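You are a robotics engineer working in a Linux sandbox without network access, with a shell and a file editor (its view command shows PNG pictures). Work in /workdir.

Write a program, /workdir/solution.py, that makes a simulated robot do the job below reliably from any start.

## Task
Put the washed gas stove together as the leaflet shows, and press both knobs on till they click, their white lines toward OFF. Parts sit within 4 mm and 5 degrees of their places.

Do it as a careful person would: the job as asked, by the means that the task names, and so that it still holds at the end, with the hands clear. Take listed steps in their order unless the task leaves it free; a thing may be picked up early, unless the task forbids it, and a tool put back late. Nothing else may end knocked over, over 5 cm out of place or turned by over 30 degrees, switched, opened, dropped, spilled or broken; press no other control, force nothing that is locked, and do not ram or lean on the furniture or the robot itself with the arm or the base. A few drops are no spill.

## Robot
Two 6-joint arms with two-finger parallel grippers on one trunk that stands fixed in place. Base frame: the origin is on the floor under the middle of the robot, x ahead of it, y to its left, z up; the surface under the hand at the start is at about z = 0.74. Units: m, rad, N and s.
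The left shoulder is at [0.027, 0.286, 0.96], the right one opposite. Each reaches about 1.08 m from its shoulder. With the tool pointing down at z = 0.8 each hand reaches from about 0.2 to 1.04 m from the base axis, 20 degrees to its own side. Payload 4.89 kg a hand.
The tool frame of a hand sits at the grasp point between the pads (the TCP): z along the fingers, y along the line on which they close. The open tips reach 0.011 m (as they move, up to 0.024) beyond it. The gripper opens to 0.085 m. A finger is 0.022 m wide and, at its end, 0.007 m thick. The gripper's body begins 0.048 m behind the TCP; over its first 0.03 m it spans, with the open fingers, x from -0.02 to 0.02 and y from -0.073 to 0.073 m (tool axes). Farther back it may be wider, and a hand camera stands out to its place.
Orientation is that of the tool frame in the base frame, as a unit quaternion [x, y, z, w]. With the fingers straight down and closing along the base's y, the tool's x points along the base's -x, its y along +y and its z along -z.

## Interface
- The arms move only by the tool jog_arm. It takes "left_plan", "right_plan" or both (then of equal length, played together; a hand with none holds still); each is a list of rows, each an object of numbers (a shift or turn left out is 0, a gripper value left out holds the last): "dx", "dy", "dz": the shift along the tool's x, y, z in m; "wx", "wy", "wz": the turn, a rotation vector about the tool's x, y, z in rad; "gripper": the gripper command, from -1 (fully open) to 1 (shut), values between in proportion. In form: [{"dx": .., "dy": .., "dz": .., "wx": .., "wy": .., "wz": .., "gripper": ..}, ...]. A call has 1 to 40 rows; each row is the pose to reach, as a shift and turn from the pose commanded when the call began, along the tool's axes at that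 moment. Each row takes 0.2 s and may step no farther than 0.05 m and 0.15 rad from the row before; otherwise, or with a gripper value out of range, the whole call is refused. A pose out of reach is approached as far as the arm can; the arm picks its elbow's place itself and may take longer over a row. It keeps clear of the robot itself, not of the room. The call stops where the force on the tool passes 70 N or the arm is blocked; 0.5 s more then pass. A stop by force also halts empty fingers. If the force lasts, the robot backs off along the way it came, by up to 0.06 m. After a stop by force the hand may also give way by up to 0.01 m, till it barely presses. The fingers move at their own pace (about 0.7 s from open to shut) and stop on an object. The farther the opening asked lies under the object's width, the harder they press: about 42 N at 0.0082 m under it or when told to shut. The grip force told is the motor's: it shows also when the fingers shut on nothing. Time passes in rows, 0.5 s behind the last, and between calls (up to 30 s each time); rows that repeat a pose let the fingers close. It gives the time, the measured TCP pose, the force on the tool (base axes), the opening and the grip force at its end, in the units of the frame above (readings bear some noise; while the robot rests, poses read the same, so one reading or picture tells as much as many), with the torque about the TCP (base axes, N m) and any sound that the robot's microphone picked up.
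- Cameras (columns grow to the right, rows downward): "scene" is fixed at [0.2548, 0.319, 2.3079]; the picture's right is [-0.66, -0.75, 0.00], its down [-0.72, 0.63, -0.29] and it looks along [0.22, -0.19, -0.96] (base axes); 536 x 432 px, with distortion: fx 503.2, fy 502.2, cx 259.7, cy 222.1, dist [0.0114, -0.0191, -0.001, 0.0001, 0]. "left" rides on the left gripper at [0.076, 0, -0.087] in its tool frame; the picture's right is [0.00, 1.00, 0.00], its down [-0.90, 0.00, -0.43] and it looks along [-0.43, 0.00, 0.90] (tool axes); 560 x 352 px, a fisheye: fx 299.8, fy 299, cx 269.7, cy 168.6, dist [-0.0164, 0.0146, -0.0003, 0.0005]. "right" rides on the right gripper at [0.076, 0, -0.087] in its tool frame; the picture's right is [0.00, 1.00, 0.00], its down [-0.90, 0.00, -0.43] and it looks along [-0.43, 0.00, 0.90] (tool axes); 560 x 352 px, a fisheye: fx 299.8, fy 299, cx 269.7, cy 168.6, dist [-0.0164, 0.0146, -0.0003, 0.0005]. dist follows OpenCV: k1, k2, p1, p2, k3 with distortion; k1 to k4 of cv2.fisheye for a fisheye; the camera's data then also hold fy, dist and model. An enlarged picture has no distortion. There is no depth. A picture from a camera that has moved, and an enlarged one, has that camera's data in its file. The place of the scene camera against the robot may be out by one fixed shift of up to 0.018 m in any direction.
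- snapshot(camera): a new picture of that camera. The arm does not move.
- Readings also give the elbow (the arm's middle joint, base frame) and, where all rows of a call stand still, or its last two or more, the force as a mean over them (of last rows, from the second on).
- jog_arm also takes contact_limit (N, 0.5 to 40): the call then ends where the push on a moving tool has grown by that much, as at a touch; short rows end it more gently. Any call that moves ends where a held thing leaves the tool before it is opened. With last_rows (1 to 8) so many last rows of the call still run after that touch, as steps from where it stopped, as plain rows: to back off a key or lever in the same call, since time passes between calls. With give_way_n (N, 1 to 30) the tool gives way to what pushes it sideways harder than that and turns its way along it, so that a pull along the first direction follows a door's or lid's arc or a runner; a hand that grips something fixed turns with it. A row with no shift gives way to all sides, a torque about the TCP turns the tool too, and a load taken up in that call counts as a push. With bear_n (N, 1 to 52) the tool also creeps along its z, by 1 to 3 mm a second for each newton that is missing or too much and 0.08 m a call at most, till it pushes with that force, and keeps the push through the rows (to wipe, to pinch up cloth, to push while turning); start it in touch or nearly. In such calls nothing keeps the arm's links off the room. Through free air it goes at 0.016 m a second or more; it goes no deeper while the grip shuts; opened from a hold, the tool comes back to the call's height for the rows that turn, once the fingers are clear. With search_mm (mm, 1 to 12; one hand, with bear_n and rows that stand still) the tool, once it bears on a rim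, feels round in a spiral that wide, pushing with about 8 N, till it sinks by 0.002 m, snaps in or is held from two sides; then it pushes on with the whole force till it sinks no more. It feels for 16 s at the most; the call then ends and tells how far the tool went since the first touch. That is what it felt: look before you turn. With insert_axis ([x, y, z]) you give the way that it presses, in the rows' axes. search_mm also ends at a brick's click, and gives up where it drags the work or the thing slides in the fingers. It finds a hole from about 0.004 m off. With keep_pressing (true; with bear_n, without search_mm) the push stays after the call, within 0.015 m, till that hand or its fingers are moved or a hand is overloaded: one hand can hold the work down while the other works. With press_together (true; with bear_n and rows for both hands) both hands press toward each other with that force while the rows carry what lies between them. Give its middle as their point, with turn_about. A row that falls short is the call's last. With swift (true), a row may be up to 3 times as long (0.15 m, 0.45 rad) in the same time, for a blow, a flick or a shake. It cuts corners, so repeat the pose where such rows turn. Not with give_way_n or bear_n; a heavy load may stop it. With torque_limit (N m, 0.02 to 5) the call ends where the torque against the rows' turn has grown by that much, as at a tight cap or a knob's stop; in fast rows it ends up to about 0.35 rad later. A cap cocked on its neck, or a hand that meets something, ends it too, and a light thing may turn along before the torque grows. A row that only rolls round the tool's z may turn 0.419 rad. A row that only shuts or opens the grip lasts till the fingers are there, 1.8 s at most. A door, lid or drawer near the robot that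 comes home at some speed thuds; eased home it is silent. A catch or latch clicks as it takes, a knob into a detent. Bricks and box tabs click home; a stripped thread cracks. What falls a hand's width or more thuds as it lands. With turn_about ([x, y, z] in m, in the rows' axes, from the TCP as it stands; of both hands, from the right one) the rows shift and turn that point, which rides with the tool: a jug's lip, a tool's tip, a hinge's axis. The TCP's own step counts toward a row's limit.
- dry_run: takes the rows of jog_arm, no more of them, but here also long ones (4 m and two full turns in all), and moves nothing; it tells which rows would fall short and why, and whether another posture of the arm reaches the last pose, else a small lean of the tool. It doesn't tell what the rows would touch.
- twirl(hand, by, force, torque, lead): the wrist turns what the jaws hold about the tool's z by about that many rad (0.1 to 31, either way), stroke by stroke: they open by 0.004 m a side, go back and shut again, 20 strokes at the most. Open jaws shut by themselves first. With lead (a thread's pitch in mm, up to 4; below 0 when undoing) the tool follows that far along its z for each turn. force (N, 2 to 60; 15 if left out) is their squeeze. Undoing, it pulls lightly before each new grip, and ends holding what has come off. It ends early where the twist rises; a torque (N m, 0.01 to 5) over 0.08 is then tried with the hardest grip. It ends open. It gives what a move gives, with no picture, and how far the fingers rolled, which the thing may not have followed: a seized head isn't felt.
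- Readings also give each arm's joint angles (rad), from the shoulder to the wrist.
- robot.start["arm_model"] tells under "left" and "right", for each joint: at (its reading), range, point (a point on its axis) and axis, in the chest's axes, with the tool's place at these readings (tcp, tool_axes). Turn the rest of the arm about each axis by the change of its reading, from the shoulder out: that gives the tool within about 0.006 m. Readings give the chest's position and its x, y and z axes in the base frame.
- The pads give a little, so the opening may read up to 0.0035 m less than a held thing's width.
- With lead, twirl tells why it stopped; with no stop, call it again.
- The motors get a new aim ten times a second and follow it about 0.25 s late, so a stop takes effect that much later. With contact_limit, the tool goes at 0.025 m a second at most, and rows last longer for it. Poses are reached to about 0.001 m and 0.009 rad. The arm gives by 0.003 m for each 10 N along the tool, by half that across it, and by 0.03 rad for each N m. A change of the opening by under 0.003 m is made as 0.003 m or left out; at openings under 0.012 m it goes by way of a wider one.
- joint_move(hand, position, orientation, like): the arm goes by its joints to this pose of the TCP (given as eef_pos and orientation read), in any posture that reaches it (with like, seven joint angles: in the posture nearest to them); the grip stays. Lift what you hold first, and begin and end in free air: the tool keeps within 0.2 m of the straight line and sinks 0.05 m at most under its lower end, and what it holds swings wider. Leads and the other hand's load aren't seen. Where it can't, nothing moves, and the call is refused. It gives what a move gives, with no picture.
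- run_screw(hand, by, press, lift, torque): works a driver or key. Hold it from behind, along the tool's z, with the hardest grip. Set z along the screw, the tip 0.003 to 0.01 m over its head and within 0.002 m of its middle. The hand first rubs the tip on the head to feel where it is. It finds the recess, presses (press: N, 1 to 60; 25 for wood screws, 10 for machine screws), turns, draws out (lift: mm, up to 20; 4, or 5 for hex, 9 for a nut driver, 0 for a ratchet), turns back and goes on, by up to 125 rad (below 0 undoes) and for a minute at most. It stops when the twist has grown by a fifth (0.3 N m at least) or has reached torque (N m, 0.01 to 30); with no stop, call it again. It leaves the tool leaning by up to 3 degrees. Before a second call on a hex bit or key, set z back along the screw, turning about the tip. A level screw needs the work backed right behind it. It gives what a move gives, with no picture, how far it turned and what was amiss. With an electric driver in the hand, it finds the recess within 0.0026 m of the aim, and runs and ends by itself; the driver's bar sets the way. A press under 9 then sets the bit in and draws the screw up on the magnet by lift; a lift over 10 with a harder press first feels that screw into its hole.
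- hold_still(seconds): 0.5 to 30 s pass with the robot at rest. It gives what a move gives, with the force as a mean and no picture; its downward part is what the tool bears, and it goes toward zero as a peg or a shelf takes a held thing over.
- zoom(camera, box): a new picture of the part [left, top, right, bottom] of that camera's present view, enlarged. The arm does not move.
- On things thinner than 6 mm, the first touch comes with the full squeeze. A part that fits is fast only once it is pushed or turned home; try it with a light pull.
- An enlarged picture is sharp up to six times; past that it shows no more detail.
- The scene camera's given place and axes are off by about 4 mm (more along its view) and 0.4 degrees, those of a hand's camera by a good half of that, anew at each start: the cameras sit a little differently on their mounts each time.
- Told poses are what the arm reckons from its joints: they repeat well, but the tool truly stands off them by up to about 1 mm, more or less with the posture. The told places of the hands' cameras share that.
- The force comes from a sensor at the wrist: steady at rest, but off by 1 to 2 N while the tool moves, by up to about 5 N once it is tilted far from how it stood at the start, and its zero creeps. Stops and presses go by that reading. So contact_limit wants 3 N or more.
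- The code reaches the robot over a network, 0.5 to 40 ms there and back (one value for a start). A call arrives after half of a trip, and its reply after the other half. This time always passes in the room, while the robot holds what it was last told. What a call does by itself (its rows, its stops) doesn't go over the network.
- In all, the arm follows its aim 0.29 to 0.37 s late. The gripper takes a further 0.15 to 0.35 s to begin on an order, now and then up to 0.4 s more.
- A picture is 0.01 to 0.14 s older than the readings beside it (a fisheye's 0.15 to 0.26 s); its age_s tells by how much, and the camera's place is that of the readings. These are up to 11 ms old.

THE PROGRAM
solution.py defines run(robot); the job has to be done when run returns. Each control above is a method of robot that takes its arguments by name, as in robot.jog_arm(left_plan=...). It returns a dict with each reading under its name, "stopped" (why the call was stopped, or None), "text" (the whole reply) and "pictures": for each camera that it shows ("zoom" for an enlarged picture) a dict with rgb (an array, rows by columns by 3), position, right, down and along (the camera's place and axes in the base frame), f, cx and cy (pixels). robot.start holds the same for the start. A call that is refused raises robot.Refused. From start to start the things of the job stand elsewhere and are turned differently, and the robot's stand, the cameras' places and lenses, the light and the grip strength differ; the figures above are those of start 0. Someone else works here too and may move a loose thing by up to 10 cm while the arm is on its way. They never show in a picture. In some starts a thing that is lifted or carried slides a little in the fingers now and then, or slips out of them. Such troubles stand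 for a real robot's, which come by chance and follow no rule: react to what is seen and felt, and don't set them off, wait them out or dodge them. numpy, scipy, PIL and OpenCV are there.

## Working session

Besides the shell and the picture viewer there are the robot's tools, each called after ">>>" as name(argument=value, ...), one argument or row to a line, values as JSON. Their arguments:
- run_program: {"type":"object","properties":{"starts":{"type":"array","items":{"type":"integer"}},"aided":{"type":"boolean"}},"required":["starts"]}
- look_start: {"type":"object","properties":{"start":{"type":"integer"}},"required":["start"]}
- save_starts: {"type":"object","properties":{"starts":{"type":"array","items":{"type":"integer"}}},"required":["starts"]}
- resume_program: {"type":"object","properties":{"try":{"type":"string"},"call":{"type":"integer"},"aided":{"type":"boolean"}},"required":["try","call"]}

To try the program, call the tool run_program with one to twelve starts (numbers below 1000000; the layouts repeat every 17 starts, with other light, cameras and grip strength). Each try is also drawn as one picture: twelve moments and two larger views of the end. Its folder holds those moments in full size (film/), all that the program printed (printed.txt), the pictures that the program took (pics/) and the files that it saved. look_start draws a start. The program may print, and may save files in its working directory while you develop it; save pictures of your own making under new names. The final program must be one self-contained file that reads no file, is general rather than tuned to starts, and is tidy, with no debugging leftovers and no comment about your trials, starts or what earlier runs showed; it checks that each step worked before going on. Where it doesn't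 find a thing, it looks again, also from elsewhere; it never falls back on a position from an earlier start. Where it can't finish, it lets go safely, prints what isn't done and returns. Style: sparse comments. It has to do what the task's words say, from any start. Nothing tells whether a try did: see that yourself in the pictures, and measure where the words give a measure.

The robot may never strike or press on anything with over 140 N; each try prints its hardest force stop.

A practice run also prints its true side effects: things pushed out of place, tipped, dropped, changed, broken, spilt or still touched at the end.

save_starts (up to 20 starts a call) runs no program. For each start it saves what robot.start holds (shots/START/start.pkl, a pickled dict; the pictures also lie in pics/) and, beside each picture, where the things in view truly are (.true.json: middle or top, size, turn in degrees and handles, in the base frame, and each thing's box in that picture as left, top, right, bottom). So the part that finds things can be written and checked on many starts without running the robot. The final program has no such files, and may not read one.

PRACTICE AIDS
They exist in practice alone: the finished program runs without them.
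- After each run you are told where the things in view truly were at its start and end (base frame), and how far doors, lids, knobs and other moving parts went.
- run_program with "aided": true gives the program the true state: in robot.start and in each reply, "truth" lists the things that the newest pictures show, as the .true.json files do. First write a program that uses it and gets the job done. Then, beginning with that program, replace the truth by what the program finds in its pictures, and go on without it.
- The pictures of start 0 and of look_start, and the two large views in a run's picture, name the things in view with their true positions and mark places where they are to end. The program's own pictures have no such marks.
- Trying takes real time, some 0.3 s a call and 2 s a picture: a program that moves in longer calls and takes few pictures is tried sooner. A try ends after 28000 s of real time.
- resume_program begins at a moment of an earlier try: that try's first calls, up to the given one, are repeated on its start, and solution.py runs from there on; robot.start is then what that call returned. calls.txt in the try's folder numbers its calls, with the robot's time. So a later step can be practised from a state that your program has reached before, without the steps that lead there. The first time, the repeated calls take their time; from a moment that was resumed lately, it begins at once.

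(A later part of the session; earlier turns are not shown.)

```bash
cd /workdir && cat > solution.py <<'EOF'
def run(robot):
    s = robot.start
    print(s["text"][:1500])
    for t in s.get("truth", []):
        if "small burner base" in str(t): print(t)
    r = robot.snapshot(camera="right")
    for t in r.get("truth", []):
        if "small burner base" in str(t): print(t)
    r = robot.snapshot(camera="scene")
EOF
cat src/d_arm.py; cat src/g_plan.py
```

```text
# ---------------------------------------------------------------- arms

FULL_OPENING = 0.085
GIVE = 0.3 * MM  # How far the arm yields to each newton.


class Setback(Exception):
    """A step did not go as planned; the caller looks again and retries."""


class Lost(Exception):
    """Retrying will not help."""


def tip_of(width):
    """How far the fingertips reach beyond the TCP at this opening."""
    return np.sqrt(0.0567 ** 2 - (width / 2 - 0.0055) ** 2) - 0.0323


def pad_boxes(width):
    half, tip = width / 2 / MM, tip_of(width) / MM
    return [((-11, 11), (s * half, s * (half + 7)), (tip - 37.5, tip)) for s in (1, -1)]


def hand_shape(width):
    half, tip = width / 2 / MM, tip_of(width) / MM
    boxes = pad_boxes(width)
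    for s in (1, -1):
        boxes += [((-8, 8), (s * (half + 7), s * (half + 14.5)), (tip - 50, tip - 7)),
                  ((-19, 19), (s * half, s * (half + 18)), (tip - 62, tip - 39)),
                  ((-15, 15), (s * half, s * min(half + 42, 73)), (tip - 62, tip - 44))]
    boxes += [((-20, 20), (-70, 70), (-78, -46)), ((-40, 40), (-62, 62), (-110, -66)),
              ((-45, 45), (-45, 45), (-200, -110))]
    return Shape(boxes=boxes)


CAMERA_HOUSING = Shape(boxes=[((40, 98), (-22, 22), (-130, -78))])


def pointing(yaw, lean=0.0):
    """Tool axes with the camera behind heading yaw and the fingers leaning ahead by lean."""
    return rot(UP * yaw) @ rot((0, -lean, 0)) @ np.diag([-1.0, 1.0, -1.0])


class Arm:
    def __init__(self, robot, side):
        self.robot, self.side = robot, side
        self.outward = 1 if side == "left" else -1
        self.reading = robot.start
        self.aim = self.tool
        self.lens = robot.start["pictures"][side]
        self.lens_turn = np.array([self.lens[k] for k in ("right", "down", "along")]) @ self.aim[:3, :3]
        self.lens_at = apply(inverse(self.aim), np.array(self.lens["position"]))
        self.lens_error = np.zeros(3)
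        self.load = self.load_pose = None
        self.sounds = ""
        self._shapes = {}
        model = robot.start["arm_model"][side]
        point, axis = np.array(model["point"]), np.array(model["axis"])
        down = np.array(model["tool_axes"][2])
        self.shoulder = point[0] + robot.start["chest position"]
        self.tool_length = (np.array(model["tcp"]) - point[5]) @ down
        wrist = model["tcp"] - self.tool_length * down
        self.side_step = (wrist - point[0]) @ axis[1]
        self.wrist_length = np.linalg.norm(wrist - point[5])
        self.upper, self.fore = (np.linalg.norm(np.cross(point[b] - point[a], axis[1])) for a, b in ((1, 3), (3, 4)))
        self.bend_range, self.roll_range = model["range"][4][1], model["range"][6][1]

    @property
    def tool(self):
        return pose(self.reading[self.side + "_eef_pos"],
                    Rotation.from_quat(self.reading[self.side + "_orientation"]).as_matrix())

    @property
    def width(self):
        return float(self.reading[self.side + "_width"])

    def shape(self, width=None):
        key = round((self.width if width is None else width) / MM)
        if key not in self._shapes:
            self._shapes[key] = hand_shape(key * MM)
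        return self._shapes[key]

    def bodies(self, frame, width=None):
        load = [(self.load.shape, frame @ self.load_pose)] if self.load else []
        return [(self.shape(width), frame), (CAMERA_HOUSING, frame)] + load

    def posture(self, frames):
        """Spare reach, last joint's angle, wrist axis and wrist joints' places for tool poses."""
        down = frames[..., :3, 2]
        wrist = frames[..., :3, 3] - self.tool_length * down
        way = wrist - self.shoulder
        span = np.maximum(np.hypot(way[..., 0], way[..., 1]), 0.2)
        heading = np.arctan2(way[..., 1], way[..., 0]) - np.arcsin(self.side_step / span)
        across = np.stack([-np.sin(heading), np.cos(heading), 0 * heading], -1)
        axis = unit(np.cross(down, across))
        middle = wrist - self.wrist_length * axis
        forearm_end = middle - self.side_step * across
        stretch = np.linalg.norm(forearm_end - self.shoulder, axis=-1)
        elbow = (self.fore ** 2 + stretch ** 2 - self.upper ** 2) / (2 * self.fore * stretch)
        bend = (np.arccos((forearm_end - self.shoulder)[..., 2] / stretch) + np.arccos(np.clip(elbow, -1, 1))
                + np.arctan2(axis[..., 2], np.cross(axis, across)[..., 2]))
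        spare = np.min([self.upper + self.fore - stretch, stretch - 0.24, 0.2 * (self.bend_range - bend),
                        0.6 * (0.88 - np.abs((down * across).sum(-1)))], 0)
        roll = np.arctan2((frames[..., :3, 1] * axis).sum(-1), -(frames[..., :3, 0] * axis).sum(-1))
        return spare, roll, axis, np.stack([wrist, middle, forearm_end], -2)

    def reaches(self, frames, margin=0.012):
        spare, roll = self.posture(frames)[:2]
        return (spare > margin) & (np.abs(roll) < self.roll_range - 0.08)

    def in_reach(self, frame, margin=0.02):
        """The pose, moved toward or away from the shoulder as far as needed to be within reach."""
        inward = unit((self.shoulder - frame[:3, 3]) * (1, 1, 0))
        frames = np.array([shifted(frame, inward * step) for step in sorted(np.arange(-40, 41) * 0.005, key=abs)])
        return frames[np.argmax(self.posture(frames)[0] > margin)]

    def rolled(self, position, down, roll):
        """The tool pose with the fingers along down and the last joint at roll."""
        frame = pose(position)
        frame[:3, 2] = down
        frame[:3, 0] = -rot(down * roll) @ self.posture(frame)[2]
        frame[:3, 1] = np.cross(down, frame[:3, 0])
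        return frame

    def blend(self, a, b, share):
        """A pose on the way from a to b on which the last joint turns evenly, inside its range."""
        mix = a * (1 - share) + b * share
        return self.rolled(mix[:3, 3], unit(mix[:3, 2]), self.posture(a)[1] * (1 - share) + self.posture(b)[1] * share)

    def call(self, rows, **options):
        try:
            self.reading = self.robot.jog_arm(**{self.side + "_plan": rows}, **options)
        except self.robot.Refused as refusal:
            raise Setback(f"move refused: {refusal}")
        self.sounds += str(self.reading.get("heard", ""))
        stop = self.reading["stopped"]
        if stop:
            self.aim = self.tool
        if self.load and ((stop and "left the tool" in stop) or self.width < 0.0012):
            part, self.load = self.load, None
            part.pose = self.tool @ self.load_pose
            raise Setback(f"the {part.name} slipped out of the fingers")
        return stop

    def row(self, frame):
        step = inverse(self.aim) @ frame
        return dict(zip(("dx", "dy", "dz", "wx", "wy", "wz"), map(float, np.r_[step[:3, 3], rotvec(step[:3, :3])])))

    def follow(self, frames, **options):
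        """Runs poses as rows. True if a touch ended them early."""
        frames = list(frames)
        while frames:
            rows = []
            for frame in frames[:40]:
                row = self.row(frame)
                if rows and np.linalg.norm([row["wx"], row["wy"], row["wz"]]) > 2.2:
                    break
                rows.append(row)
            stop = self.call(rows, **options)
            if stop:
                if "contact_limit" in options and "as much as was asked" in stop:
                    return True
                raise Setback(f"{self.side} arm stopped: {stop}")
            self.aim, frames = frames[len(rows) - 1], frames[len(rows):]
        if gap(self.aim, self.tool) > 0.01 or angle_between(self.aim, self.tool) > 0.06:
            self.aim = self.tool
            raise Setback(f"the {self.side} arm fell short")
        self.aim = between(self.aim, self.tool, 0.3)
        return False

    def move(self, *goals, speed=0.2, **options):
        """Goes through the goals, easing in and out at each, and comes to rest."""
        frames, last = [], self.aim
        for goal in goals:
            marks = [self.blend(last, goal, share) for share in np.linspace(0, 1, 9)]
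            turn = max(map(angle_between, marks, marks[1:])) * 8
            cruise = max(gap(last, goal) / (speed * 0.2), turn / 0.11)
            if cruise > 0.002:
                steps = np.ones(int(cruise) + 1)
                if cruise > 0.3 and "contact_limit" not in options:
                    steps = np.r_[0.3, 0.7, steps[1:], 0.7, 0.3]
                frames += [self.blend(last, goal, share) for share in np.cumsum(steps) / steps.sum()]
            last = goal
        return self.follow(frames + [last] * (1 if "contact_limit" in options else 2), **options)

    def feel(self, goal, force=5.0):
        """Moves slowly and stops at a touch. True if it touched."""
        return self.move(goal, speed=0.05, contact_limit=force)

    def settle(self, goal):
        """Nudges the tool till it reads within a fraction of a millimetre of the goal."""
        self.move(goal)
        for _ in range(3):
            if flat_gap(self.tool, goal) < 0.35 * MM:
                break
            self.aim = between(self.aim, self.tool, 0.4)
            self.follow([goal, goal])

    def bear_down(self, force, **options):
        self.call([{}] * 8, bear_n=force, insert_axis=[float(v) for v in -self.aim[2, :3]], **options)

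    def ease_off(self):
        """Rises till the tool hardly bears on anything."""
        for _ in range(5):
            self.aim = self.tool
            push = self.reading[self.side + "_wrist_force"][2]
            if push < 6:
                break
            self.call([self.row(raised(self.aim, 0.7 * GIVE * push))] * 2)

    def open(self, width):
        self.load = None
        if abs(width - self.width) > 0.002:
            self.call([{"gripper": float(np.clip(1 - 2 * width / FULL_OPENING, -1, 1))}])

    def shut(self):
        self.call([{"gripper": 1.0}])

    def heard_click(self):
        return "snap" in self.sounds or "click" in self.sounds

    def eye_at(self, frame):
        return apply(frame, self.lens_at + self.lens_error)

    def pixels(self, frame, points):
        """Where points lie in the whole fisheye picture with the tool at frame."""
        x, y, z = ((apply(inverse(frame), points) - self.lens_at) @ self.lens_turn.T).T
        off = np.hypot(x, y) + 1e-9
        bend = self.lens["f"] * np.arctan2(off, z) / off
        return np.c_[self.lens["cx"] + x * bend, self.lens["cy"] + y * bend]

    @property
    def picture_size(self):
        return np.array(np.shape(self.lens["rgb"])[1::-1])

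    def look(self, points, border=12):
        """An enlarged picture of the part of the view that holds these points."""
        tool = self.tool
        pixels = self.pixels(tool, np.array(points))
        low, high = pixels.min(0) - border, pixels.max(0) + border
        low, high = np.clip(low, 0, self.picture_size - 40), np.clip(high, 40, self.picture_size)
        size = np.minimum(np.maximum(high - low, max(110, 0.6 * (high - low).max())), self.picture_size)
        low = np.clip((low + high - size) / 2, 0, self.picture_size - size)
        reply = self.robot.zoom(camera=self.side, box=[int(v) for v in np.r_[low, low + size]])
        return Picture(reply["pictures"]["zoom"], tool[:3, :3] @ self.lens_error, [(self.shape(), tool)])

    def calibrate(self):
        """Finds how far the camera sits off its told place, from the open pads that it sees."""
        pads, tool = Shape(boxes=pad_boxes(self.width)), self.tool
        picture = self.look(apply(tool, pads.skin))
        picture.hand = []
        match = fit([(pads, pose())], tool, [picture], (3, 3, 4, 0, 0, 0), axes=tool[:3, :3], tries=4000)
        error = -apply(inverse(tool), match.pose[:3, 3])
        good = match.score > 0.3 and np.linalg.norm(self.lens_error + error) < 12 * MM
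        if good:
            self.lens_error = self.lens_error + error
        return good



# ---------------------------------------------------------------- planning

LINK_RADIUS = 0.062
BERTH = 0.01
LOOK_HEIGHT = 0.08
CARRY_HEIGHT = TABLE + 0.08
SURVEY_HEIGHT = 1.07
RESTING_ARM = Shape(boxes=[((-400, 120), (-130, 130), (-40, 450))])


def rest_pose(outward):
    return pose((0.42, 0.42 * outward, SURVEY_HEIGHT), pointing(0))


class Plan:
    """A way to move a part. place is the tool's pose at the seat; without it the part goes onto the table."""

    def __init__(self, cost, arm, grip, pick, place=None):
        self.cost, self.arm, self.grip, self.pick, self.place = cost, arm, grip, pick, place


class Planner:
    def __init__(self, scene):
        self.scene = scene
        self.random = np.random.default_rng(0)
        self.variety = 0.0  # Raised after setbacks, so that the same plan is not tried over and over.
        self.keep_clear = []  # Nothing is laid down near these points.

    def room(self, arm, frame, obstacles, width=None):
        """Clearance of the hand, its load and the wrist; the leaflet gets a wider berth."""
        bodies, joints = arm.bodies(frame, width), arm.posture(frame)[3]
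        obstacles = obstacles + [(RESTING_ARM, pose(rest_pose(-arm.outward)[:3, 3]))]
        bounds = min(joints[:, 1].min() - LINK_RADIUS - 0.006 - self.scene.wall,
                     joints[:, 2].min() - LINK_RADIUS - 0.006 - TABLE,
                     skin_of(bodies)[:, 1].min() - 0.025 - self.scene.wall)
        room = min(clearance(bodies, obstacles), distance_to(obstacles, joints, 0.1).min() - LINK_RADIUS,
                   max(bounds, 5 * bounds))
        if self.scene.leaflet is not None:
            room = min(room, clearance(bodies, moved([BOARD, STAND], self.scene.leaflet), 0.04) - 0.01)
        return room

    def best_pose(self, arm, frames, width, obstacles, limit=50, slack=None):
        """(cost, pose) of the easiest of some tool poses.

        They are entered along the fingers or, with slack, from above and at least that near.
        """
        spare, roll, _, joints = arm.posture(frames)
        away = -frames[:, :3, 2] if slack is None else np.tile(UP, (len(frames), 1))
        before = frames.copy()
        before[:, :3, 3] += away * 0.045
        costs = 0.4 * np.abs(roll) + 20 * np.maximum(0.05 - spare, 0)
        costs += 20 * np.maximum(self.scene.wall + LINK_RADIUS + 0.04 - joints[..., 1].min(1), 0)
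        costs += 100 * np.maximum(-arm.outward * frames[:, 1, 3] - 0.1, 0) ** 2
        costs += self.variety * self.random.random(len(costs))
        hand = skin_of(arm.bodies(pose(), width)[:2])
        lowest = (frames[:, 2, :3] @ hand.T).min(1) + frames[:, 2, 3]
        costs[~(arm.reaches(frames) & arm.reaches(before) & (lowest > TABLE + 0.8 * MM))] = np.inf
        best = limit, None
        for k in np.argsort(costs):
            if costs[k] >= best[0]:
                break
            low = self.room(arm, raised(frames[k], slack or 0), obstacles, width)
            if low > 0.8 * MM:
                high = min(self.room(arm, shifted(frames[k], away[k] * back), obstacles, width)
                           for back in (0.015, 0.035, 0.06))
                cost = costs[k] + 200 * max(0.012 - high, 0) + (200 * max(0.005 - low, 0) if slack is None else 0)
                if high > 2 * MM and cost < best[0]:
                    best = cost, frames[k]
        return best

    def fitting(self, part, arms):
        """The easiest way to take a part from where it lies to its seat."""
        obstacles, seat, best = self.scene.bodies(part), self.scene.stove @ part.seat, None
        for grip, arm in itertools.product(sorted(part.grips, key=lambda grip: grip.cost), arms):
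            limit, holds = (best.cost if best else 50) - grip.cost, part.spins @ grip.frame
            cost, pick = self.best_pose(arm, part.pose @ holds, grip.opening, obstacles, limit)
            if pick is None:
                continue
            more, place = self.best_pose(arm, seat @ holds, grip.opening, obstacles, limit - cost,
                                         min(part.slack, 4 * MM))
            if place is not None:
                total = grip.cost + cost + more + flat_gap(pick, place)
                if not best or total < best.cost:
                    best = Plan(total, arm, grip, pick, place)
        return best

    @staticmethod
    def ways_down(arm, part, hold, width):
        """(tilt, tool pose over the origin) for laying down a part held at hold, the most upright first."""
        axis = unit(np.cross(UP, hold[:3, 2]))
        hand = skin_of([(arm.shape(width), pose()), (CAMERA_HOUSING, pose())])
        for tilt in part.tilts:
            tool = resting(part.shape, rot(axis * tilt)) @ hold
            wrist = backed(tool, arm.tool_length)[2, 3]
            if (hand @ tool[2, :3]).min() + tool[2, 3] > TABLE + 1.5 * MM and wrist > TABLE + LINK_RADIUS + 0.02:
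                yield tilt, tool

    @staticmethod
    def passes_part(arm, part, grip):
        """Whether the open hand gets to a grip without meeting the part itself."""
        return all(clearance(arm.bodies(backed(grip.frame, back), grip.opening)[:2], [(part.shape, pose())]) > 2.5 * MM
                   for back in (0, 0.012, 0.025, 0.04))

    def laying(self, arm, part, tool, width):
        """A tool pose turned from tool that lays the part on a free spot of the table."""
        obstacles, least, best = self.scene.bodies(part), 60, None
        spots = []
        for off_middle, spot in self.scene.spots:
            free = distance_to(obstacles, spot[None] + UP * 0.01, 0.2)[0] - part.shape.reach
            shunned = any(np.linalg.norm(spot - point) < 0.1 + part.shape.reach for point in self.keep_clear)
            if free > 0 and spot[1] * arm.outward > 0 and not shunned:
                spots.append((40 * max(0.06 - free, 0) + 12 * off_middle, spot))
        for cost, spot in sorted(spots, key=lambda entry: entry[0]):
            more, frame = self.best_pose(arm, pose(spot * (1, 1, 0)) @ spins(24) @ tool, width, obstacles, least - cost)
            if frame is not None:
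                least, best = cost + more, frame
        return best

    def righting(self, part, arms):
        """A way to take up a fallen part and lay it down more upright, or at least in the open."""
        obstacles, options, best = self.scene.bodies(part), [], None
        for grip in part.side_grips + part.grips:
            if grip.least_tilt is None:
                clear = grip in part.grips or self.passes_part(arms[0], part, grip)
                ways = self.ways_down(arms[0], part, grip.frame, grip.opening) if clear else iter(())
                grip.least_tilt = next(ways, (np.inf, None))
            tilt, tool = grip.least_tilt
            if tilt < max(tilt_of(part.pose) + 5 * DEG, 50 * DEG):
                cost = np.sum(part.tilts < tilt) + 8 * (tilt > tilt_of(part.pose) - 20 * DEG) + grip.cost
                options.append((cost + self.variety * self.random.random(), grip, tool))
        for (cost, grip, tool), arm in itertools.product(sorted(options, key=lambda option: option[0]), arms):
            limit = (best.cost if best else 60) - cost
            if limit < 0.5:
                break
            frames = part.pose @ (part.spins if grip in part.grips else part.side_spins) @ grip.frame
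            banks = np.abs(frames[:, 2, 1])
            frames = frames[(banks < max(banks.min() + 0.1, 0.25)) & (frames[:, 2, 2] < 0)]
            more, pick = self.best_pose(arm, frames, grip.opening, obstacles, limit) if len(frames) else (0, None)
            if pick is not None and self.laying(arm, part, tool, grip.opening) is not None:
                best = Plan(cost + more, arm, grip, pick)
        return best

    def route(self, arm, goal):
        """Stops on the way to the goal: up as far as needed, across, and down."""
        obstacles, start = self.scene.bodies(arm.load), arm.aim
        hang = max(frame[2, 3] - skin_of(arm.bodies(frame))[:, 2].min() for frame in (start, goal))
        ends = [(frame, self.room(arm, frame, obstacles) - 2 * MM) for frame in (start, goal)]
        detours = None, (-0.12, 0, 0), (0, 0, 0), (0, -0.12 * arm.outward, 0), (0.12, 0, 0.05)
        least, best = 6 * MM, None
        for extra, detour in itertools.product((0, 0.015, 0.03, 0.05, 0.07, 0.1, 0.14, 0.2, 0.27), detours):
            level = CARRY_HEIGHT + hang + extra
            stops = [arm.in_reach(raised(frame, max(level - frame[2, 3], 0)), 0.011) for frame in (start, goal)]
            if detour is not None:
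                if extra < 0.05:
                    continue
                half = arm.blend(*stops, 0.5)
                stops.insert(1, arm.in_reach(arm.rolled(half[:3, 3] + detour, -UP, arm.posture(half)[1])))
            legs = list(zip(stops, stops[1:])) + [(start, stops[0]), (goal, stops[-1])]
            lack = self.lack_of_room(arm, legs, ends, obstacles, least)
            if lack < least:
                least, best = lack, stops + [goal]
            if lack <= 0:
                break
        if best is None:
            raise Setback(f"no free way for the {arm.side} arm")
        return best

    def lack_of_room(self, arm, legs, ends, obstacles, limit):
        """How much room is missing on some legs, up to limit. Near the (pose, room) ends less will do."""
        lack = 0.0
        for a, b in legs:
            count = int(gap(a, b) / 0.015 + abs(arm.posture(a)[1] - arm.posture(b)[1]) / 0.15
                        + np.linalg.norm(a[:3, 2] - b[:3, 2]) / 0.08) + 2
            frames = [arm.blend(a, b, share) for share in np.linspace(1, 0, count)]
            if arm.posture(np.array(frames))[0][:-1].min() < 4 * MM:
                return limit
            for frame in frames:
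                need = min([BERTH] + [room + 0.3 * flat_gap(frame, end) + 0.03 * angle_between(frame, end)
                                      for end, room in ends])
                lack = max(lack, need - self.room(arm, frame, obstacles))
                if lack >= limit:
                    return limit
        return lack

    def retreat(self, arm, length):
        """Where to draw the hand back to: along the fingers and upward, as room allows."""
        obstacles, back = self.scene.bodies(arm.load), -arm.aim[:3, 2]

        def ease(goal):
            frames = np.array([arm.blend(arm.aim, goal, share) for share in (0.15, 0.3, 0.6, 1)])
            room = sum(min(self.room(arm, frame, obstacles), 4 * MM) for frame in frames)
            return room if arm.reaches(frames[-1], 0) else -1

        ways = UP + back, UP / 3 + back, UP + back / 3, UP
        return max((arm.in_reach(shifted(arm.aim, unit(way) * length), 0.011) for way in ways), key=ease)

    def viewpoint(self, arms, points, distance, hiders=(), unlike=None):
        """(arm, pose) from which a camera sees the points steeply, and from another side than unlike."""
        point, obstacles, options = points.mean(0), self.scene.bodies(), []
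        for arm, lean, slant, side, more in itertools.product(arms, (0, -20, 15, 30), (0.15, 0.5),
                                                              (0, -0.3, 0.3, -0.6, 0.6), (0, 0.05, 0.1, 0.16)):
            turn = pointing(np.arctan2(*(point - arm.shoulder)[1::-1]), lean * DEG)
            sight = turn @ unit(np.array([-slant, side, 1]))
            cost = abs(lean) / 60 + 2 * (1 + sight[2]) + 6 * more + 4 * max(-arm.outward * point[1], 0)
            if unlike is not None:
                cost += 8 * max(0.4 - np.linalg.norm(sight - unit(point - unlike)), 0)
            options.append((cost, arm, pose(point - sight * (distance + more) - turn @ arm.lens_at, turn)))
        least, best = 6, None
        for cost, arm, frame in sorted(options, key=lambda option: option[0]):
            if cost < least and arm.reaches(frame, 0.02):
                cost += 5 * (1 - self.share_seen(arm, frame, points, hiders))
                if cost < least and self.room(arm, frame, obstacles) > 0.015:
                    least, best = cost, (arm, frame)
        if best is None:
            raise Setback("no place to look from")
        return best

    @staticmethod
    def share_seen(arm, frame, points, hiders=()):
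        pixels = arm.pixels(frame, points)
        seen = ((pixels > 6) & (pixels < arm.picture_size - 6)).all(1)
        return np.mean(seen & in_sight(points, arm.eye_at(frame), arm.bodies(frame)[::2] + list(hiders)))

    def views_past_load(self, arm, place, bodies, rise):
        """Poses near and turned like place from which the camera sees the bodies, the best first."""
        obstacles, views = self.scene.bodies(arm.load), []
        points = skin_of(bodies)
        points = points[::len(points) // 120 + 1]
        ahead, aside = unit(-place[:3, 0] * (1, 1, 0)), unit(place[:3, 1] * (1, 1, 0))
        for forward, side, up in itertools.product((0, 0.025, 0.05, 0.075), (0, -0.07, 0.07), (0, 0.03, 0.06, 0.09)):
            frame = shifted(place, ahead * forward + aside * side + UP * (rise + up))
            if arm.reaches(frame):
                views.append((self.share_seen(arm, frame, points) - 1.5 * (forward + abs(side) + up), frame))
        for _, frame in sorted(views, key=lambda view: -view[0]):
            if self.room(arm, frame, obstacles) > BERTH + MM:
                yield frame
        yield arm.in_reach(raised(place, rise + 0.06))
```

>>> resume_program(
  try="044_start374002",
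  call=108,
  aided=true,
)

```text
start 374002: the program ran to its end; ended at 209 s after 2 calls; force stops 0; side effects: burner base small on the floor; picture: runs/045_start374002/film.png
truly, at the start (base frame, m): gas stove middle [0.578, 0.122, 0.783], turned -92.0 degrees; large drip pan middle [0.535, 0.469, 0.748], turned -88.0 degrees; large burner base middle [0.435, 0.64, 0.753], turned -93.0 degrees; large flame ring middle [0.751, 0.636, 0.749], turned -149.0 degrees; large burner cap middle [0.556, 0.714, 0.748], turned -117.0 degrees; large pan support middle [0.708, 0.458, 0.771], turned -86.0 degrees; small drip pan middle [0.634, -0.266, 0.748], turned -66.0 degrees; small burner base middle [0.43, -0.494, 0.753], turned 26.0 degrees; small flame ring middle [0.749, -0.303, 0.749], turned -100.0 degrees; small burner cap middle [0.844, -0.351, 0.748], turned -99.0 degrees; small pan support middle [0.851, -0.177, 0.771], turned -75.0 degrees; stove knob middle [0.529, 0.637, 0.754], turned 57.0 degrees; stove knob middle [0.692, -0.459, 0.754], turned 120.0 degrees; leaflet middle [0.954, 0.185, 0.873], turned -96.0 degrees
truly, at the end (base frame, m): gas stove middle [0.578, 0.122, 0.783], turned -92.0 degrees; large drip pan middle [0.601, 0.239, 0.816], turned -106.0 degrees; large burner base middle [0.6, 0.24, 0.825], turned -140.0 degrees; large flame ring middle [0.751, 0.636, 0.749], turned -149.0 degrees; large burner cap middle [0.556, 0.714, 0.748], turned -117.0 degrees; large pan support middle [0.708, 0.458, 0.771], turned -86.0 degrees; small drip pan middle [0.593, 0.003, 0.816], turned -36.0 degrees; small burner base middle [0.217, -0.526, 0.168], turned 170.0 degrees; small flame ring middle [0.749,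 -0.303, 0.749], turned -100.0 degrees; small burner cap middle [0.844, -0.351, 0.748], turned -99.0 degrees; small pan support middle [0.851, -0.177, 0.771], turned -75.0 degrees; stove knob middle [0.529, 0.637, 0.754], turned 57.0 degrees; stove knob middle [0.692, -0.459, 0.754], turned 120.0 degrees
time: 209.1
left_eef_pos: [0.4199, 0.4196, 1.0699]
left_orientation: [-0.001, 1.0, 0.0, 0.0]
left_wrist_force: [-0.1, 0.1, -0.5]
left_ft_torque: [-0.01, -0.02, -0.01]
left_width: 0.0748
left_finger_force: 0.1
left_joint angles: [-0.38, -0.375, 0.0, 2.058, 1.682, 1.571, -0.379]
left_elbow: [-0.082, 0.3559, 1.355]
right_eef_pos: [0.4355, -0.4824, 0.8536]
right_orientation: [0.241, 0.971, -0.002, 0.001]
right_wrist_force: [0.2, -0.1, -0.6]
right_ft_torque: [0.04, 0.02, 0.01]
right_width: 0.0328
right_finger_force: 1.4
right_joint angles: [-0.522, -0.021, 0.0, 2.423, 2.407, 1.574, -0.035]
right_elbow: [0.0559, -0.4101, 1.3851]
right joints allow a turn about the tool's z of: [2.967, -2.967]
chest position: [-0.0, -0.0002, 0.96]
chest axes: [[1.0, -0.0001, 0.0], [0.0001, 1.0, 0.0], [0.0, 0.0, 1.0]]
stopped in row 8 (right hand): the held thing left the tool; the commanded pose is now the measured one
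{'name': 'small burner base', 'centre': [0.261, -0.532, 0.46], 'size': [0.046, 0.046, 0.026], 'yaw': 138.0, 'tilt': 124, 'foot_top_z': [0.433, 0.486]}
{'name': 'small burner base', 'centre': [0.248, -0.531, 0.383], 'size': [0.046, 0.046, 0.026], 'yaw': 147.0, 'tilt': 150, 'foot_top_z': [0.36, 0.405]}
```

```bash
cd /workdir && cat src/b_shapes.py src/e_parts.py; cat > probe_slip.py <<'EOF'
import numpy as np
UNDER = None
def show(tag, r):
    t = [t for t in r.get("truth", []) if t["name"] == "small burner base"]
    print(tag, r["time"], np.round(r["right_eef_pos"], 4), r["right_width"], r["right_finger_force"], r["stopped"], r.get("heard"), t)
def run(robot):
    show("start", robot.start)
    g = 1.0 if UNDER is None else 1 - 2 * (0.046 - UNDER) / 0.085
    show("shut", robot.jog_arm(right_plan=[{"gripper": g}]))
    steps = np.array([0.3, 0.7, 1, 1, 1, 0.7, 0.3])
    rows = [{"dz": float(-0.095 * s)} for s in np.cumsum(steps) / steps.sum()]
    rows += [{"dz": -0.095, "dy": float(0.03 * s)} for s in np.cumsum(steps)]
    show("lift", robot.jog_arm(right_plan=rows))
    show("snap", robot.snapshot(camera="right"))
    show("hold", robot.hold_still(seconds=2))
    show("snap", robot.snapshot(camera="right"))
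EOF
cp probe_slip.py solution.py
```

```text
def outline(x0, x1, y0, y1, z):
    corners = [(x0, y0, z), (x1, y0, z), (x1, y1, z), (x0, y1, z)]
    return list(zip(corners, corners[1:] + corners[:1]))


def pan_shape(r, hole):
    return Shape([(hole, 0), (r - 4.5, 0), (r - 2.2, 2.5), (r, 16), (r - 1.6, 16), (r - 3.7, 3.8),
                  (r - 6, 2), (hole, 2)])


def base_shape(r, bore, stem):
    return Shape([(bore + 1.5, 0), (stem, 0), (stem, 14), (r, 14), (r, 26), (r - 4.5, 26),
                  (r - 6, 24.5), (r - 6, 18), (bore, 18), (bore, 1.5)])


def ring_shape(r, bore):
    return Shape([(bore, 0), (r - 8, 0), (r - 6.5, 1.5), (r - 6.5, 7), (r, 7), (r, 16), (r - 2, 18),
                  (bore + 1.5, 18), (bore, 16.5)], shade="brass")


def cap_shape(r, plug):
    return Shape([(0, 0), (plug - 1.5, 0), (plug, 1.5), (plug, 7), (r, 7), (r, 13), (r - 3.5, 16), (0, 16)],
                 shade="black")


def support_shape(r, inner):
    arms = [box + (yaw,) for yaw in (45, 135, 225, 315) for box in (
        ((r - 4.7, r + 2.7), (-2.3, 2.3), (7, 62.6)), ((inner, r + 2.7), (-2.3, 2.3), (51.3, 62.6)))]
    return Shape([(r - 4, 0), (r, 0), (r, 8), (r - 6, 8), (r - 6, 2)], arms, shade="black")


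def jet_shape(r):
    return Shape([(0, 0), (r + 8, 0), (r + 8, 2), (r + 6, 4), (r, 4), (r, 16.5), (r - 1.5, 18), (0, 18)])


KNOB = Shape([(4.5, 0), (18, 0), (18, 16), (16, 18), (0, 18), (0, 14), (3, 14), (3, 1.5)],
             [((-4.8, 4.8), (-16.7, 16.7), (17, 28))], outline(-1.6, 1.6, 2, 15.8, 29), "black")
SPINDLE = Shape([(0, 0), (17, 0), (17, 1), (16, 2), (3, 2), (3, 17), (2, 18), (0, 18)])

HOB = Shape(boxes=[((-232, 232), (-148.5, 123.5), (0, 68)), ((-5, 5), (123, 148.5), (28, 38))])


def leaflet_bodies():
    """The leaning board, with the lower edges of its drawings, and the room its stand takes."""
    drawings = [(-189, 208, -100, 190), (-50, 208, 32, 190), (83, 208, 168, 190), (-186, 120, -103, 102),
                (-50, 120, 32, 102), (91, 118, 164, 102), (-61, 39, 39, 17)]
    lines = outline(81, 189, 13, 77, 0)
    for u0, v0, u1, v1 in drawings:
        lines += [((u0, v0, 0), (u1, v1, 0)), ((u1, v1, 0), (u1 + 18, v1 + 31, 0))]
    board = Shape(boxes=[((-210, 210), (0, 303), (-3, 0))], lines=lines)
    stand = Shape(boxes=[((-210, 210), (y, 97), (0, z)) for y, z in ((-35, 100), (10, 180), (53, 265))])
    return (board, pose((0, -0.094, 0), rot((61 * DEG, 0, 0)))), (stand, pose())


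BOARD, STAND = leaflet_bodies()


# ---------------------------------------------------------------- parts

class Grip:
    """A tool pose in a part's frame: the pads on the point at (mm), the tips depth past it but above floor."""

    def __init__(self, at, width, opening, depth, floor=None, yaw=0, lean=0, bank=0, aside=0, cost=0.0):
        turn = rot(UP * yaw * DEG) @ rot((bank * DEG, 0, 0)) @ pointing(0, lean * DEG)
        if floor is not None:
            depth = min(depth, (at[2] - floor - 11 * abs(np.sin(lean * DEG))) / np.cos(lean * DEG))
        self.width, self.opening = width * MM, opening * MM
        self.frame = pose(np.array(at) * MM + turn @ (aside * MM, 0, depth * MM - tip_of(self.width)), turn)
        self.cost = cost + min(abs(lean), 40) / 10
        self.central = np.hypot(*at[:2]) < 1  # Only then can the part be pushed without tipping in the fingers.
        self.least_tilt = None


class Part:
    """A loose part. seat is its pose in the stove's frame, turns its symmetry.

    It sinks by depth (mm) into its seat and may be let go of slack above it. grips are for
    fitting it, side_grips for standing it up again; it may be laid down at one of tilts (degrees).
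    """

    def __init__(self, name, shape, seat, turns, depth, slack, grips, side_grips, tilts=range(0, 181, 5)):
        self.name, self.shape, self.seat, self.grips, self.side_grips = name, shape, seat, grips, side_grips
        self.spins, self.round = spins(turns), shape.core is shape
        self.side_spins = spins(4 if turns == 4 else 24)
        self.depth, self.slack, self.tilts = depth * MM, slack * MM, np.array(tilts) * DEG
        self.pose, self.fitted = None, False
        self.latched = shape is not KNOB

    @property
    def body(self):
        return self.shape, self.pose

    @property
    def middle(self):
        return apply(self.pose, self.shape.middle)

    def sits_on(self, frame, target, leeway=1.0):
        off = inverse(target) @ frame
        twist = 0 if self.round else wrap(yaw_of(off), 2 * np.pi / len(self.spins))
        tilt = tilt_of(off) / max(2.5 * DEG, 1.3 * MM / self.shape.radius)  # A small part's tilt is harder to see.
        errors = np.hypot(*off[:2, 3]) / 2.8 / MM, off[2, 3] / 2.2 / MM, tilt, twist / 3.5 / DEG
        return np.abs(errors).max() < leeway


LEANS = (0, 8, 16, 24)
EITHER_LEAN = LEANS + (-8, -16)
JETS = [(jet_shape(r), pose(np.array([x, 18, 68]) * MM)) for x, r in ((-117.5, 11), (117.5, 8))]
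SPINDLES = [(SPINDLE, pose(np.array([x, -111, 68]) * MM)) for x in (-53, 53)]


def seat_on(body, height):
    return raised(body[1], height * MM - body[1][2, 3])


def from_all_sides(at, width, depth, yaw=0, cost=0):
    return [Grip(at, width, width + 14, depth, yaw=yaw, lean=lean, aside=aside, cost=cost + abs(aside) / 5)
            for lean in range(-176, 177, 8) for aside in (0, 6, -6)]


def by_the_faces(radius, height):
    return [Grip((0, 0, height / 2), height, height + 12, depth, bank=90, cost=4) for depth in (4, -radius / 3)]


def burner_parts(size, jet, pan, hole, r, bore, stem, throat, cap, support, inner):
    def across(radius, height, z, depth, floor):
        return ([Grip((0, 0, z), 2 * radius, 2 * radius + 14, depth, floor, lean=lean) for lean in LEANS],
                from_all_sides((0, 0, z), 2 * radius, 4) + by_the_faces(radius, height))

    wall = [Grip((0, side * (pan - 2), 10), 3, 16, 5.5, 3.5, lean=lean, bank=-11 * side)
            for side in (1, -1) for lean in LEANS[:2]]
    flank = from_all_sides((0, (pan + hole) / 2 - 2, 3), pan - hole - 3, 5)
    bar, post = (inner + 12) / np.sqrt(2), (support - 1) / np.sqrt(2)
    bars = [Grip((bar, bar, 57), 4.7, 20, 8, 46, yaw, lean, cost=cost)
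            for yaw, cost in ((45, 0), (225, 0.8)) for lean in EITHER_LEAN]
    hoop = from_all_sides((0, support - 3, 4), 6, 6)
    posts = [grip for yaw in (45, 225) for grip in from_all_sides((post, post, 32), 4.7, 8, yaw, 4)]
    kinds = [("drip pan", pan_shape(pan, hole), 68, 24, 18, 3, wall, flank),
             ("burner base", base_shape(r, bore, stem), 72, 24, 14, 8, *across(r, 26, 20, 9, 8)),
             ("flame ring", ring_shape(r, throat), 91, 24, 7, 4, *across(r, 18, 11.5, 4, 5)),
             ("burner cap", cap_shape(cap, throat - 0.5), 102, 24, 7, 4.5, *across(cap, 16, 10, 4.3, 3.5)),
             ("pan support", support_shape(support, inner), 68, 4, 16, 3, bars,
              hoop + posts, (0, 5, 10, 15, 20, 25, 30, 35, 106, 180))]
    return [Part(f"{size} {name}", shape, seat_on(jet, z), *rest) for name, shape, z, *rest in kinds]


def knob_parts():
    grips = [Grip((0, 0, 23.5), 9.6, 24, 5, 18.5, yaw, lean) for yaw in (90, 270) for lean in EITHER_LEAN]
    grips += [Grip((0, 0, 10), 36, 50, 6, 3, yaw, lean, cost=1.5) for yaw in range(0, 360, 30) for lean in LEANS]
    side_grips = from_all_sides((0, 0, 9), 36, 6) + by_the_faces(18, 28)
    return [Part(f"{size} burner's knob", KNOB, seat_on(spindle, 70), 1, 16, 6, grips, side_grips)
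            for size, spindle in zip(("large", "small"), SPINDLES)]


def all_parts():
    """The parts in the leaflet's order."""
    large = burner_parts("large", JETS[0], 68, 20, 30, 11.5, 20, 15, 26, 75.5, 34.4)
    small = burner_parts("small", JETS[1], 56, 17, 23, 8.5, 17, 8, 19, 63.5, 27.4)
    return [part for pair in zip(large, small) for part in pair] + knob_parts()
```

>>> resume_program(
  try="044_start374002",
  call=106,
  aided=true,
)

```text
start 374002: the program crashed; ended at 209 s after 3 calls; force stops 0; side effects: burner base small on the floor; picture: runs/046_start374002/film.png
truly, at the start (base frame, m): gas stove middle [0.578, 0.122, 0.783], turned -92.0 degrees; large drip pan middle [0.535, 0.469, 0.748], turned -88.0 degrees; large burner base middle [0.435, 0.64, 0.753], turned -93.0 degrees; large flame ring middle [0.751, 0.636, 0.749], turned -149.0 degrees; large burner cap middle [0.556, 0.714, 0.748], turned -117.0 degrees; large pan support middle [0.708, 0.458, 0.771], turned -86.0 degrees; small drip pan middle [0.634, -0.266, 0.748], turned -66.0 degrees; small burner base middle [0.43, -0.494, 0.753], turned 26.0 degrees; small flame ring middle [0.749, -0.303, 0.749], turned -100.0 degrees; small burner cap middle [0.844, -0.351, 0.748], turned -99.0 degrees; small pan support middle [0.851, -0.177, 0.771], turned -75.0 degrees; stove knob middle [0.529, 0.637, 0.754], turned 57.0 degrees; stove knob middle [0.692, -0.459, 0.754], turned 120.0 degrees; leaflet middle [0.954, 0.185, 0.873], turned -96.0 degrees
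truly, at the end (base frame, m): gas stove middle [0.578, 0.122, 0.783], turned -92.0 degrees; large drip pan middle [0.601, 0.239, 0.816], turned -106.0 degrees; large burner base middle [0.6, 0.24, 0.825], turned -140.0 degrees; large flame ring middle [0.751, 0.636, 0.749], turned -149.0 degrees; large burner cap middle [0.556, 0.714, 0.748], turned -117.0 degrees; large pan support middle [0.708, 0.458, 0.771], turned -86.0 degrees; small drip pan middle [0.593, 0.003, 0.816], turned -36.0 degrees; small burner base middle [0.342, -0.498, 0.726], turned 101.0 degrees; small flame ring middle [0.749, -0.303, 0.749], turned -100.0 degrees; small burner cap middle [0.844, -0.351, 0.748], turned -99.0 degrees; small pan support middle [0.851, -0.177, 0.771], turned -75.0 degrees; stove knob middle [0.529, 0.637, 0.754], turned 57.0 degrees; stove knob middle [0.692, -0.459, 0.754], turned 120.0 degrees
start 204.6 [ 0.4306 -0.4948  0.7728] 0.06 0.0 None None [{'name': 'small burner base', 'centre': [0.43, -0.494, 0.753], 'size': [0.046, 0.046, 0.026], 'yaw': 26.0, 'tilt': 0, 'foot_top_z': [0.74, 0.766]}]
shut 206.9 [ 0.4306 -0.4948  0.7729] 0.0456 40.3 None None [{'name': 'small burner base', 'centre': [0.43, -0.494, 0.753], 'size': [0.046, 0.046, 0.026], 'yaw': 26.0, 'tilt': 0, 'foot_top_z': [0.74, 0.766]}]
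lift 208.8 [ 0.4319 -0.4921  0.8677] 0.0336 1.4 stopped in row 8 (right hand): the held thing left the tool; the commanded pose is now the measured one None [{'name': 'small burner base', 'centre': [0.354, -0.5, 0.753], 'size': [0.046, 0.046, 0.026], 'yaw': 129.0, 'tilt': 82, 'foot_top_z': [0.721, 0.785]}]
Traceback (most recent call last):
  File "solution.py", line 14, in run
    show("snap", robot.snapshot(camera="right"))
    ~~~~^^^^^^^^^^^^^^^^^^^^^^^^^^^^^^^^^^^^^^^^
  File "solution.py", line 5, in show
    print(tag, r["time"], np.round(r["right_eef_pos"], 4), r["right_width"], r["right_finger_force"], r["stopped"], r.get("heard"), t)
               ~^^^^^^^^
KeyError: 'time'
```

```bash
cd /workdir && sed -i 's/print(tag, r\["time"\], np.round(r\["right_eef_pos"\], 4), r\["right_width"\], r\["right_finger_force"\], r\["stopped"\]/print(tag, r.get("time"), r.get("right_eef_pos"), r.get("right_width"), r.get("right_finger_force"), r.get("stopped")/' probe_slip.py && sed 's/^UNDER = None/UNDER = 0.002/' probe_slip.py > solution.py
```

```text
(no output)
```

>>> resume_program(
  try="044_start374002",
  call=106,
  aided=true,
)

```text
start 374002: the program ran to its end; ended at 213 s after 5 calls; force stops 0; side effects: burner base small is still touched; picture: runs/047_start374002/film.png
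truly, at the start (base frame, m): gas stove middle [0.578, 0.122, 0.783], turned -92.0 degrees; large drip pan middle [0.535, 0.469, 0.748], turned -88.0 degrees; large burner base middle [0.435, 0.64, 0.753], turned -93.0 degrees; large flame ring middle [0.751, 0.636, 0.749], turned -149.0 degrees; large burner cap middle [0.556, 0.714, 0.748], turned -117.0 degrees; large pan support middle [0.708, 0.458, 0.771], turned -86.0 degrees; small drip pan middle [0.634, -0.266, 0.748], turned -66.0 degrees; small burner base middle [0.43, -0.494, 0.753], turned 26.0 degrees; small flame ring middle [0.749, -0.303, 0.749], turned -100.0 degrees; small burner cap middle [0.844, -0.351, 0.748], turned -99.0 degrees; small pan support middle [0.851, -0.177, 0.771], turned -75.0 degrees; stove knob middle [0.529, 0.637, 0.754], turned 57.0 degrees; stove knob middle [0.692, -0.459, 0.754], turned 120.0 degrees; leaflet middle [0.954, 0.185, 0.873], turned -96.0 degrees
truly, at the end (base frame, m): gas stove middle [0.578, 0.122, 0.783], turned -92.0 degrees; large drip pan middle [0.601, 0.239, 0.816], turned -106.0 degrees; large burner base middle [0.6, 0.24, 0.825], turned -140.0 degrees; large flame ring middle [0.751, 0.636, 0.749], turned -149.0 degrees; large burner cap middle [0.556, 0.714, 0.748], turned -117.0 degrees; large pan support middle [0.708, 0.458, 0.771], turned -86.0 degrees; small drip pan middle [0.593, 0.003, 0.816], turned -36.0 degrees; small burner base middle [0.505, -0.365, 0.848], turned 26.0 degrees; small flame ring middle [0.749, -0.303, 0.749], turned -100.0 degrees; small burner cap middle [0.844, -0.351, 0.748], turned -99.0 degrees; small pan support middle [0.851, -0.177, 0.771], turned -75.0 degrees; stove knob middle [0.529, 0.637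, 0.754], turned 57.0 degrees; stove knob middle [0.692, -0.459, 0.754], turned 120.0 degrees
start 204.6 [0.4306, -0.4948, 0.7728] 0.06 0.0 None None [{'name': 'small burner base', 'centre': [0.43, -0.494, 0.753], 'size': [0.046, 0.046, 0.026], 'yaw': 26.0, 'tilt': 0, 'foot_top_z': [0.74, 0.766]}]
shut 206.5 [0.4307, -0.4948, 0.7729] 0.0456 19.0 None None [{'name': 'small burner base', 'centre': [0.43, -0.494, 0.753], 'size': [0.046, 0.046, 0.026], 'yaw': 26.0, 'tilt': 0, 'foot_top_z': [0.74, 0.766]}]
lift 209.9 [0.5063, -0.3645, 0.8681] 0.0456 18.8 None None [{'name': 'small burner base', 'centre': [0.505, -0.364, 0.848], 'size': [0.046, 0.046, 0.026], 'yaw': 26.0, 'tilt': 0, 'foot_top_z': [0.835, 0.861]}]
snap None None None None None None [{'name': 'small burner base', 'centre': [0.505, -0.364, 0.848], 'size': [0.046, 0.046, 0.026], 'yaw': 26.0, 'tilt': 0, 'foot_top_z': [0.835, 0.861]}]
hold 212.5 [0.5062, -0.3647, 0.868] 0.0456 18.8 None None [{'name': 'small burner base', 'centre': [0.505, -0.365, 0.848], 'size': [0.046, 0.046, 0.026], 'yaw': 26.0, 'tilt': 0, 'foot_top_z': [0.835, 0.861]}]
snap None None None None None None [{'name': 'small burner base', 'centre': [0.505, -0.365, 0.848], 'size': [0.046, 0.046, 0.026], 'yaw': 26.0, 'tilt': 0, 'foot_top_z': [0.835, 0.861]}]
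```

```bash
cd /workdir && sed 's/^UNDER = None/UNDER = 0.002/; s/right_plan=\[{"gripper": g}\]/right_plan=[{"gripper": g}] * 9/' probe_slip.py > solution.py
```

```text
(no output)
```

>>> resume_program(
  try="044_start374002",
  call=106,
  aided=true,
)

```text
start 374002: the program ran to its end; ended at 214 s after 5 calls; force stops 0; side effects: burner base small is still touched; picture: runs/048_start374002/film.png
truly, at the start (base frame, m): gas stove middle [0.578, 0.122, 0.783], turned -92.0 degrees; large drip pan middle [0.535, 0.469, 0.748], turned -88.0 degrees; large burner base middle [0.435, 0.64, 0.753], turned -93.0 degrees; large flame ring middle [0.751, 0.636, 0.749], turned -149.0 degrees; large burner cap middle [0.556, 0.714, 0.748], turned -117.0 degrees; large pan support middle [0.708, 0.458, 0.771], turned -86.0 degrees; small drip pan middle [0.634, -0.266, 0.748], turned -66.0 degrees; small burner base middle [0.43, -0.494, 0.753], turned 26.0 degrees; small flame ring middle [0.749, -0.303, 0.749], turned -100.0 degrees; small burner cap middle [0.844, -0.351, 0.748], turned -99.0 degrees; small pan support middle [0.851, -0.177, 0.771], turned -75.0 degrees; stove knob middle [0.529, 0.637, 0.754], turned 57.0 degrees; stove knob middle [0.692, -0.459, 0.754], turned 120.0 degrees; leaflet middle [0.954, 0.185, 0.873], turned -96.0 degrees
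truly, at the end (base frame, m): gas stove middle [0.578, 0.122, 0.783], turned -92.0 degrees; large drip pan middle [0.601, 0.239, 0.816], turned -106.0 degrees; large burner base middle [0.6, 0.24, 0.825], turned -140.0 degrees; large flame ring middle [0.751, 0.636, 0.749], turned -149.0 degrees; large burner cap middle [0.556, 0.714, 0.748], turned -117.0 degrees; large pan support middle [0.708, 0.458, 0.771], turned -86.0 degrees; small drip pan middle [0.593, 0.003, 0.816], turned -36.0 degrees; small burner base middle [0.505, -0.365, 0.848], turned 26.0 degrees; small flame ring middle [0.749, -0.303, 0.749], turned -100.0 degrees; small burner cap middle [0.844, -0.351, 0.748], turned -99.0 degrees; small pan support middle [0.851, -0.177, 0.771], turned -75.0 degrees; stove knob middle [0.529, 0.637, 0.754], turned 57.0 degrees; stove knob middle [0.692, -0.459, 0.754], turned 120.0 degrees
start 204.6 [0.4306, -0.4948, 0.7728] 0.06 0.0 None None [{'name': 'small burner base', 'centre': [0.43, -0.494, 0.753], 'size': [0.046, 0.046, 0.026], 'yaw': 26.0, 'tilt': 0, 'foot_top_z': [0.74, 0.766]}]
shut 208.1 [0.4307, -0.4948, 0.7729] 0.0456 19.0 None None [{'name': 'small burner base', 'centre': [0.43, -0.494, 0.753], 'size': [0.046, 0.046, 0.026], 'yaw': 26.0, 'tilt': 0, 'foot_top_z': [0.74, 0.766]}]
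lift 211.5 [0.5064, -0.3645, 0.8684] 0.0456 18.7 None None [{'name': 'small burner base', 'centre': [0.506, -0.364, 0.848], 'size': [0.046, 0.046, 0.026], 'yaw': 26.0, 'tilt': 0, 'foot_top_z': [0.835, 0.861]}]
snap None None None None None None [{'name': 'small burner base', 'centre': [0.506, -0.364, 0.848], 'size': [0.046, 0.046, 0.026], 'yaw': 26.0, 'tilt': 0, 'foot_top_z': [0.835, 0.861]}]
hold 214.1 [0.5063, -0.3648, 0.8684] 0.0456 18.8 None None [{'name': 'small burner base', 'centre': [0.505, -0.365, 0.848], 'size': [0.046, 0.046, 0.026], 'yaw': 26.0, 'tilt': 0, 'foot_top_z': [0.835, 0.861]}]
snap None None None None None None [{'name': 'small burner base', 'centre': [0.505, -0.365, 0.848], 'size': [0.046, 0.046, 0.026], 'yaw': 26.0, 'tilt': 0, 'foot_top_z': [0.835, 0.861]}]
```

```bash
cd /workdir && sed 's/right_plan=\[{"gripper": g}\]/right_plan=[{"gripper": g}] * 9/' probe_slip.py > solution.py
```

```text
(no output)
```

>>> resume_program(
  try="044_start374002",
  call=106,
  aided=true,
)

```text
start 374002: the program ran to its end; ended at 214 s after 5 calls; force stops 0; side effects: burner base small is still touched; picture: runs/049_start374002/film.png
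truly, at the start (base frame, m): gas stove middle [0.578, 0.122, 0.783], turned -92.0 degrees; large drip pan middle [0.535, 0.469, 0.748], turned -88.0 degrees; large burner base middle [0.435, 0.64, 0.753], turned -93.0 degrees; large flame ring middle [0.751, 0.636, 0.749], turned -149.0 degrees; large burner cap middle [0.556, 0.714, 0.748], turned -117.0 degrees; large pan support middle [0.708, 0.458, 0.771], turned -86.0 degrees; small drip pan middle [0.634, -0.266, 0.748], turned -66.0 degrees; small burner base middle [0.43, -0.494, 0.753], turned 26.0 degrees; small flame ring middle [0.749, -0.303, 0.749], turned -100.0 degrees; small burner cap middle [0.844, -0.351, 0.748], turned -99.0 degrees; small pan support middle [0.851, -0.177, 0.771], turned -75.0 degrees; stove knob middle [0.529, 0.637, 0.754], turned 57.0 degrees; stove knob middle [0.692, -0.459, 0.754], turned 120.0 degrees; leaflet middle [0.954, 0.185, 0.873], turned -96.0 degrees
truly, at the end (base frame, m): gas stove middle [0.578, 0.122, 0.783], turned -92.0 degrees; large drip pan middle [0.601, 0.239, 0.816], turned -106.0 degrees; large burner base middle [0.6, 0.24, 0.825], turned -140.0 degrees; large flame ring middle [0.751, 0.636, 0.749], turned -149.0 degrees; large burner cap middle [0.556, 0.714, 0.748], turned -117.0 degrees; large pan support middle [0.708, 0.458, 0.771], turned -86.0 degrees; small drip pan middle [0.593, 0.003, 0.816], turned -36.0 degrees; small burner base middle [0.505, -0.365, 0.848], turned 26.0 degrees; small flame ring middle [0.749, -0.303, 0.749], turned -100.0 degrees; small burner cap middle [0.844, -0.351, 0.748], turned -99.0 degrees; small pan support middle [0.851, -0.177, 0.771], turned -75.0 degrees; stove knob middle [0.529, 0.637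, 0.754], turned 57.0 degrees; stove knob middle [0.692, -0.459, 0.754], turned 120.0 degrees
start 204.6 [0.4306, -0.4948, 0.7728] 0.06 0.0 None None [{'name': 'small burner base', 'centre': [0.43, -0.494, 0.753], 'size': [0.046, 0.046, 0.026], 'yaw': 26.0, 'tilt': 0, 'foot_top_z': [0.74, 0.766]}]
shut 207.9 [0.4306, -0.4948, 0.7729] 0.0456 40.3 None None [{'name': 'small burner base', 'centre': [0.43, -0.494, 0.753], 'size': [0.046, 0.046, 0.026], 'yaw': 26.0, 'tilt': 0, 'foot_top_z': [0.74, 0.766]}]
lift 211.3 [0.5063, -0.3646, 0.8677] 0.0456 40.1 None None [{'name': 'small burner base', 'centre': [0.505, -0.364, 0.848], 'size': [0.046, 0.046, 0.026], 'yaw': 26.0, 'tilt': 0, 'foot_top_z': [0.834, 0.861]}]
snap None None None None None None [{'name': 'small burner base', 'centre': [0.506, -0.364, 0.848], 'size': [0.046, 0.046, 0.026], 'yaw': 26.0, 'tilt': 0, 'foot_top_z': [0.834, 0.861]}]
hold 213.9 [0.5062, -0.3649, 0.8678] 0.0456 40.2 None None [{'name': 'small burner base', 'centre': [0.505, -0.365, 0.848], 'size': [0.046, 0.046, 0.026], 'yaw': 26.0, 'tilt': 0, 'foot_top_z': [0.835, 0.861]}]
snap None None None None None None [{'name': 'small burner base', 'centre': [0.505, -0.365, 0.848], 'size': [0.046, 0.046, 0.026], 'yaw': 26.0, 'tilt': 0, 'foot_top_z': [0.835, 0.861]}]
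```

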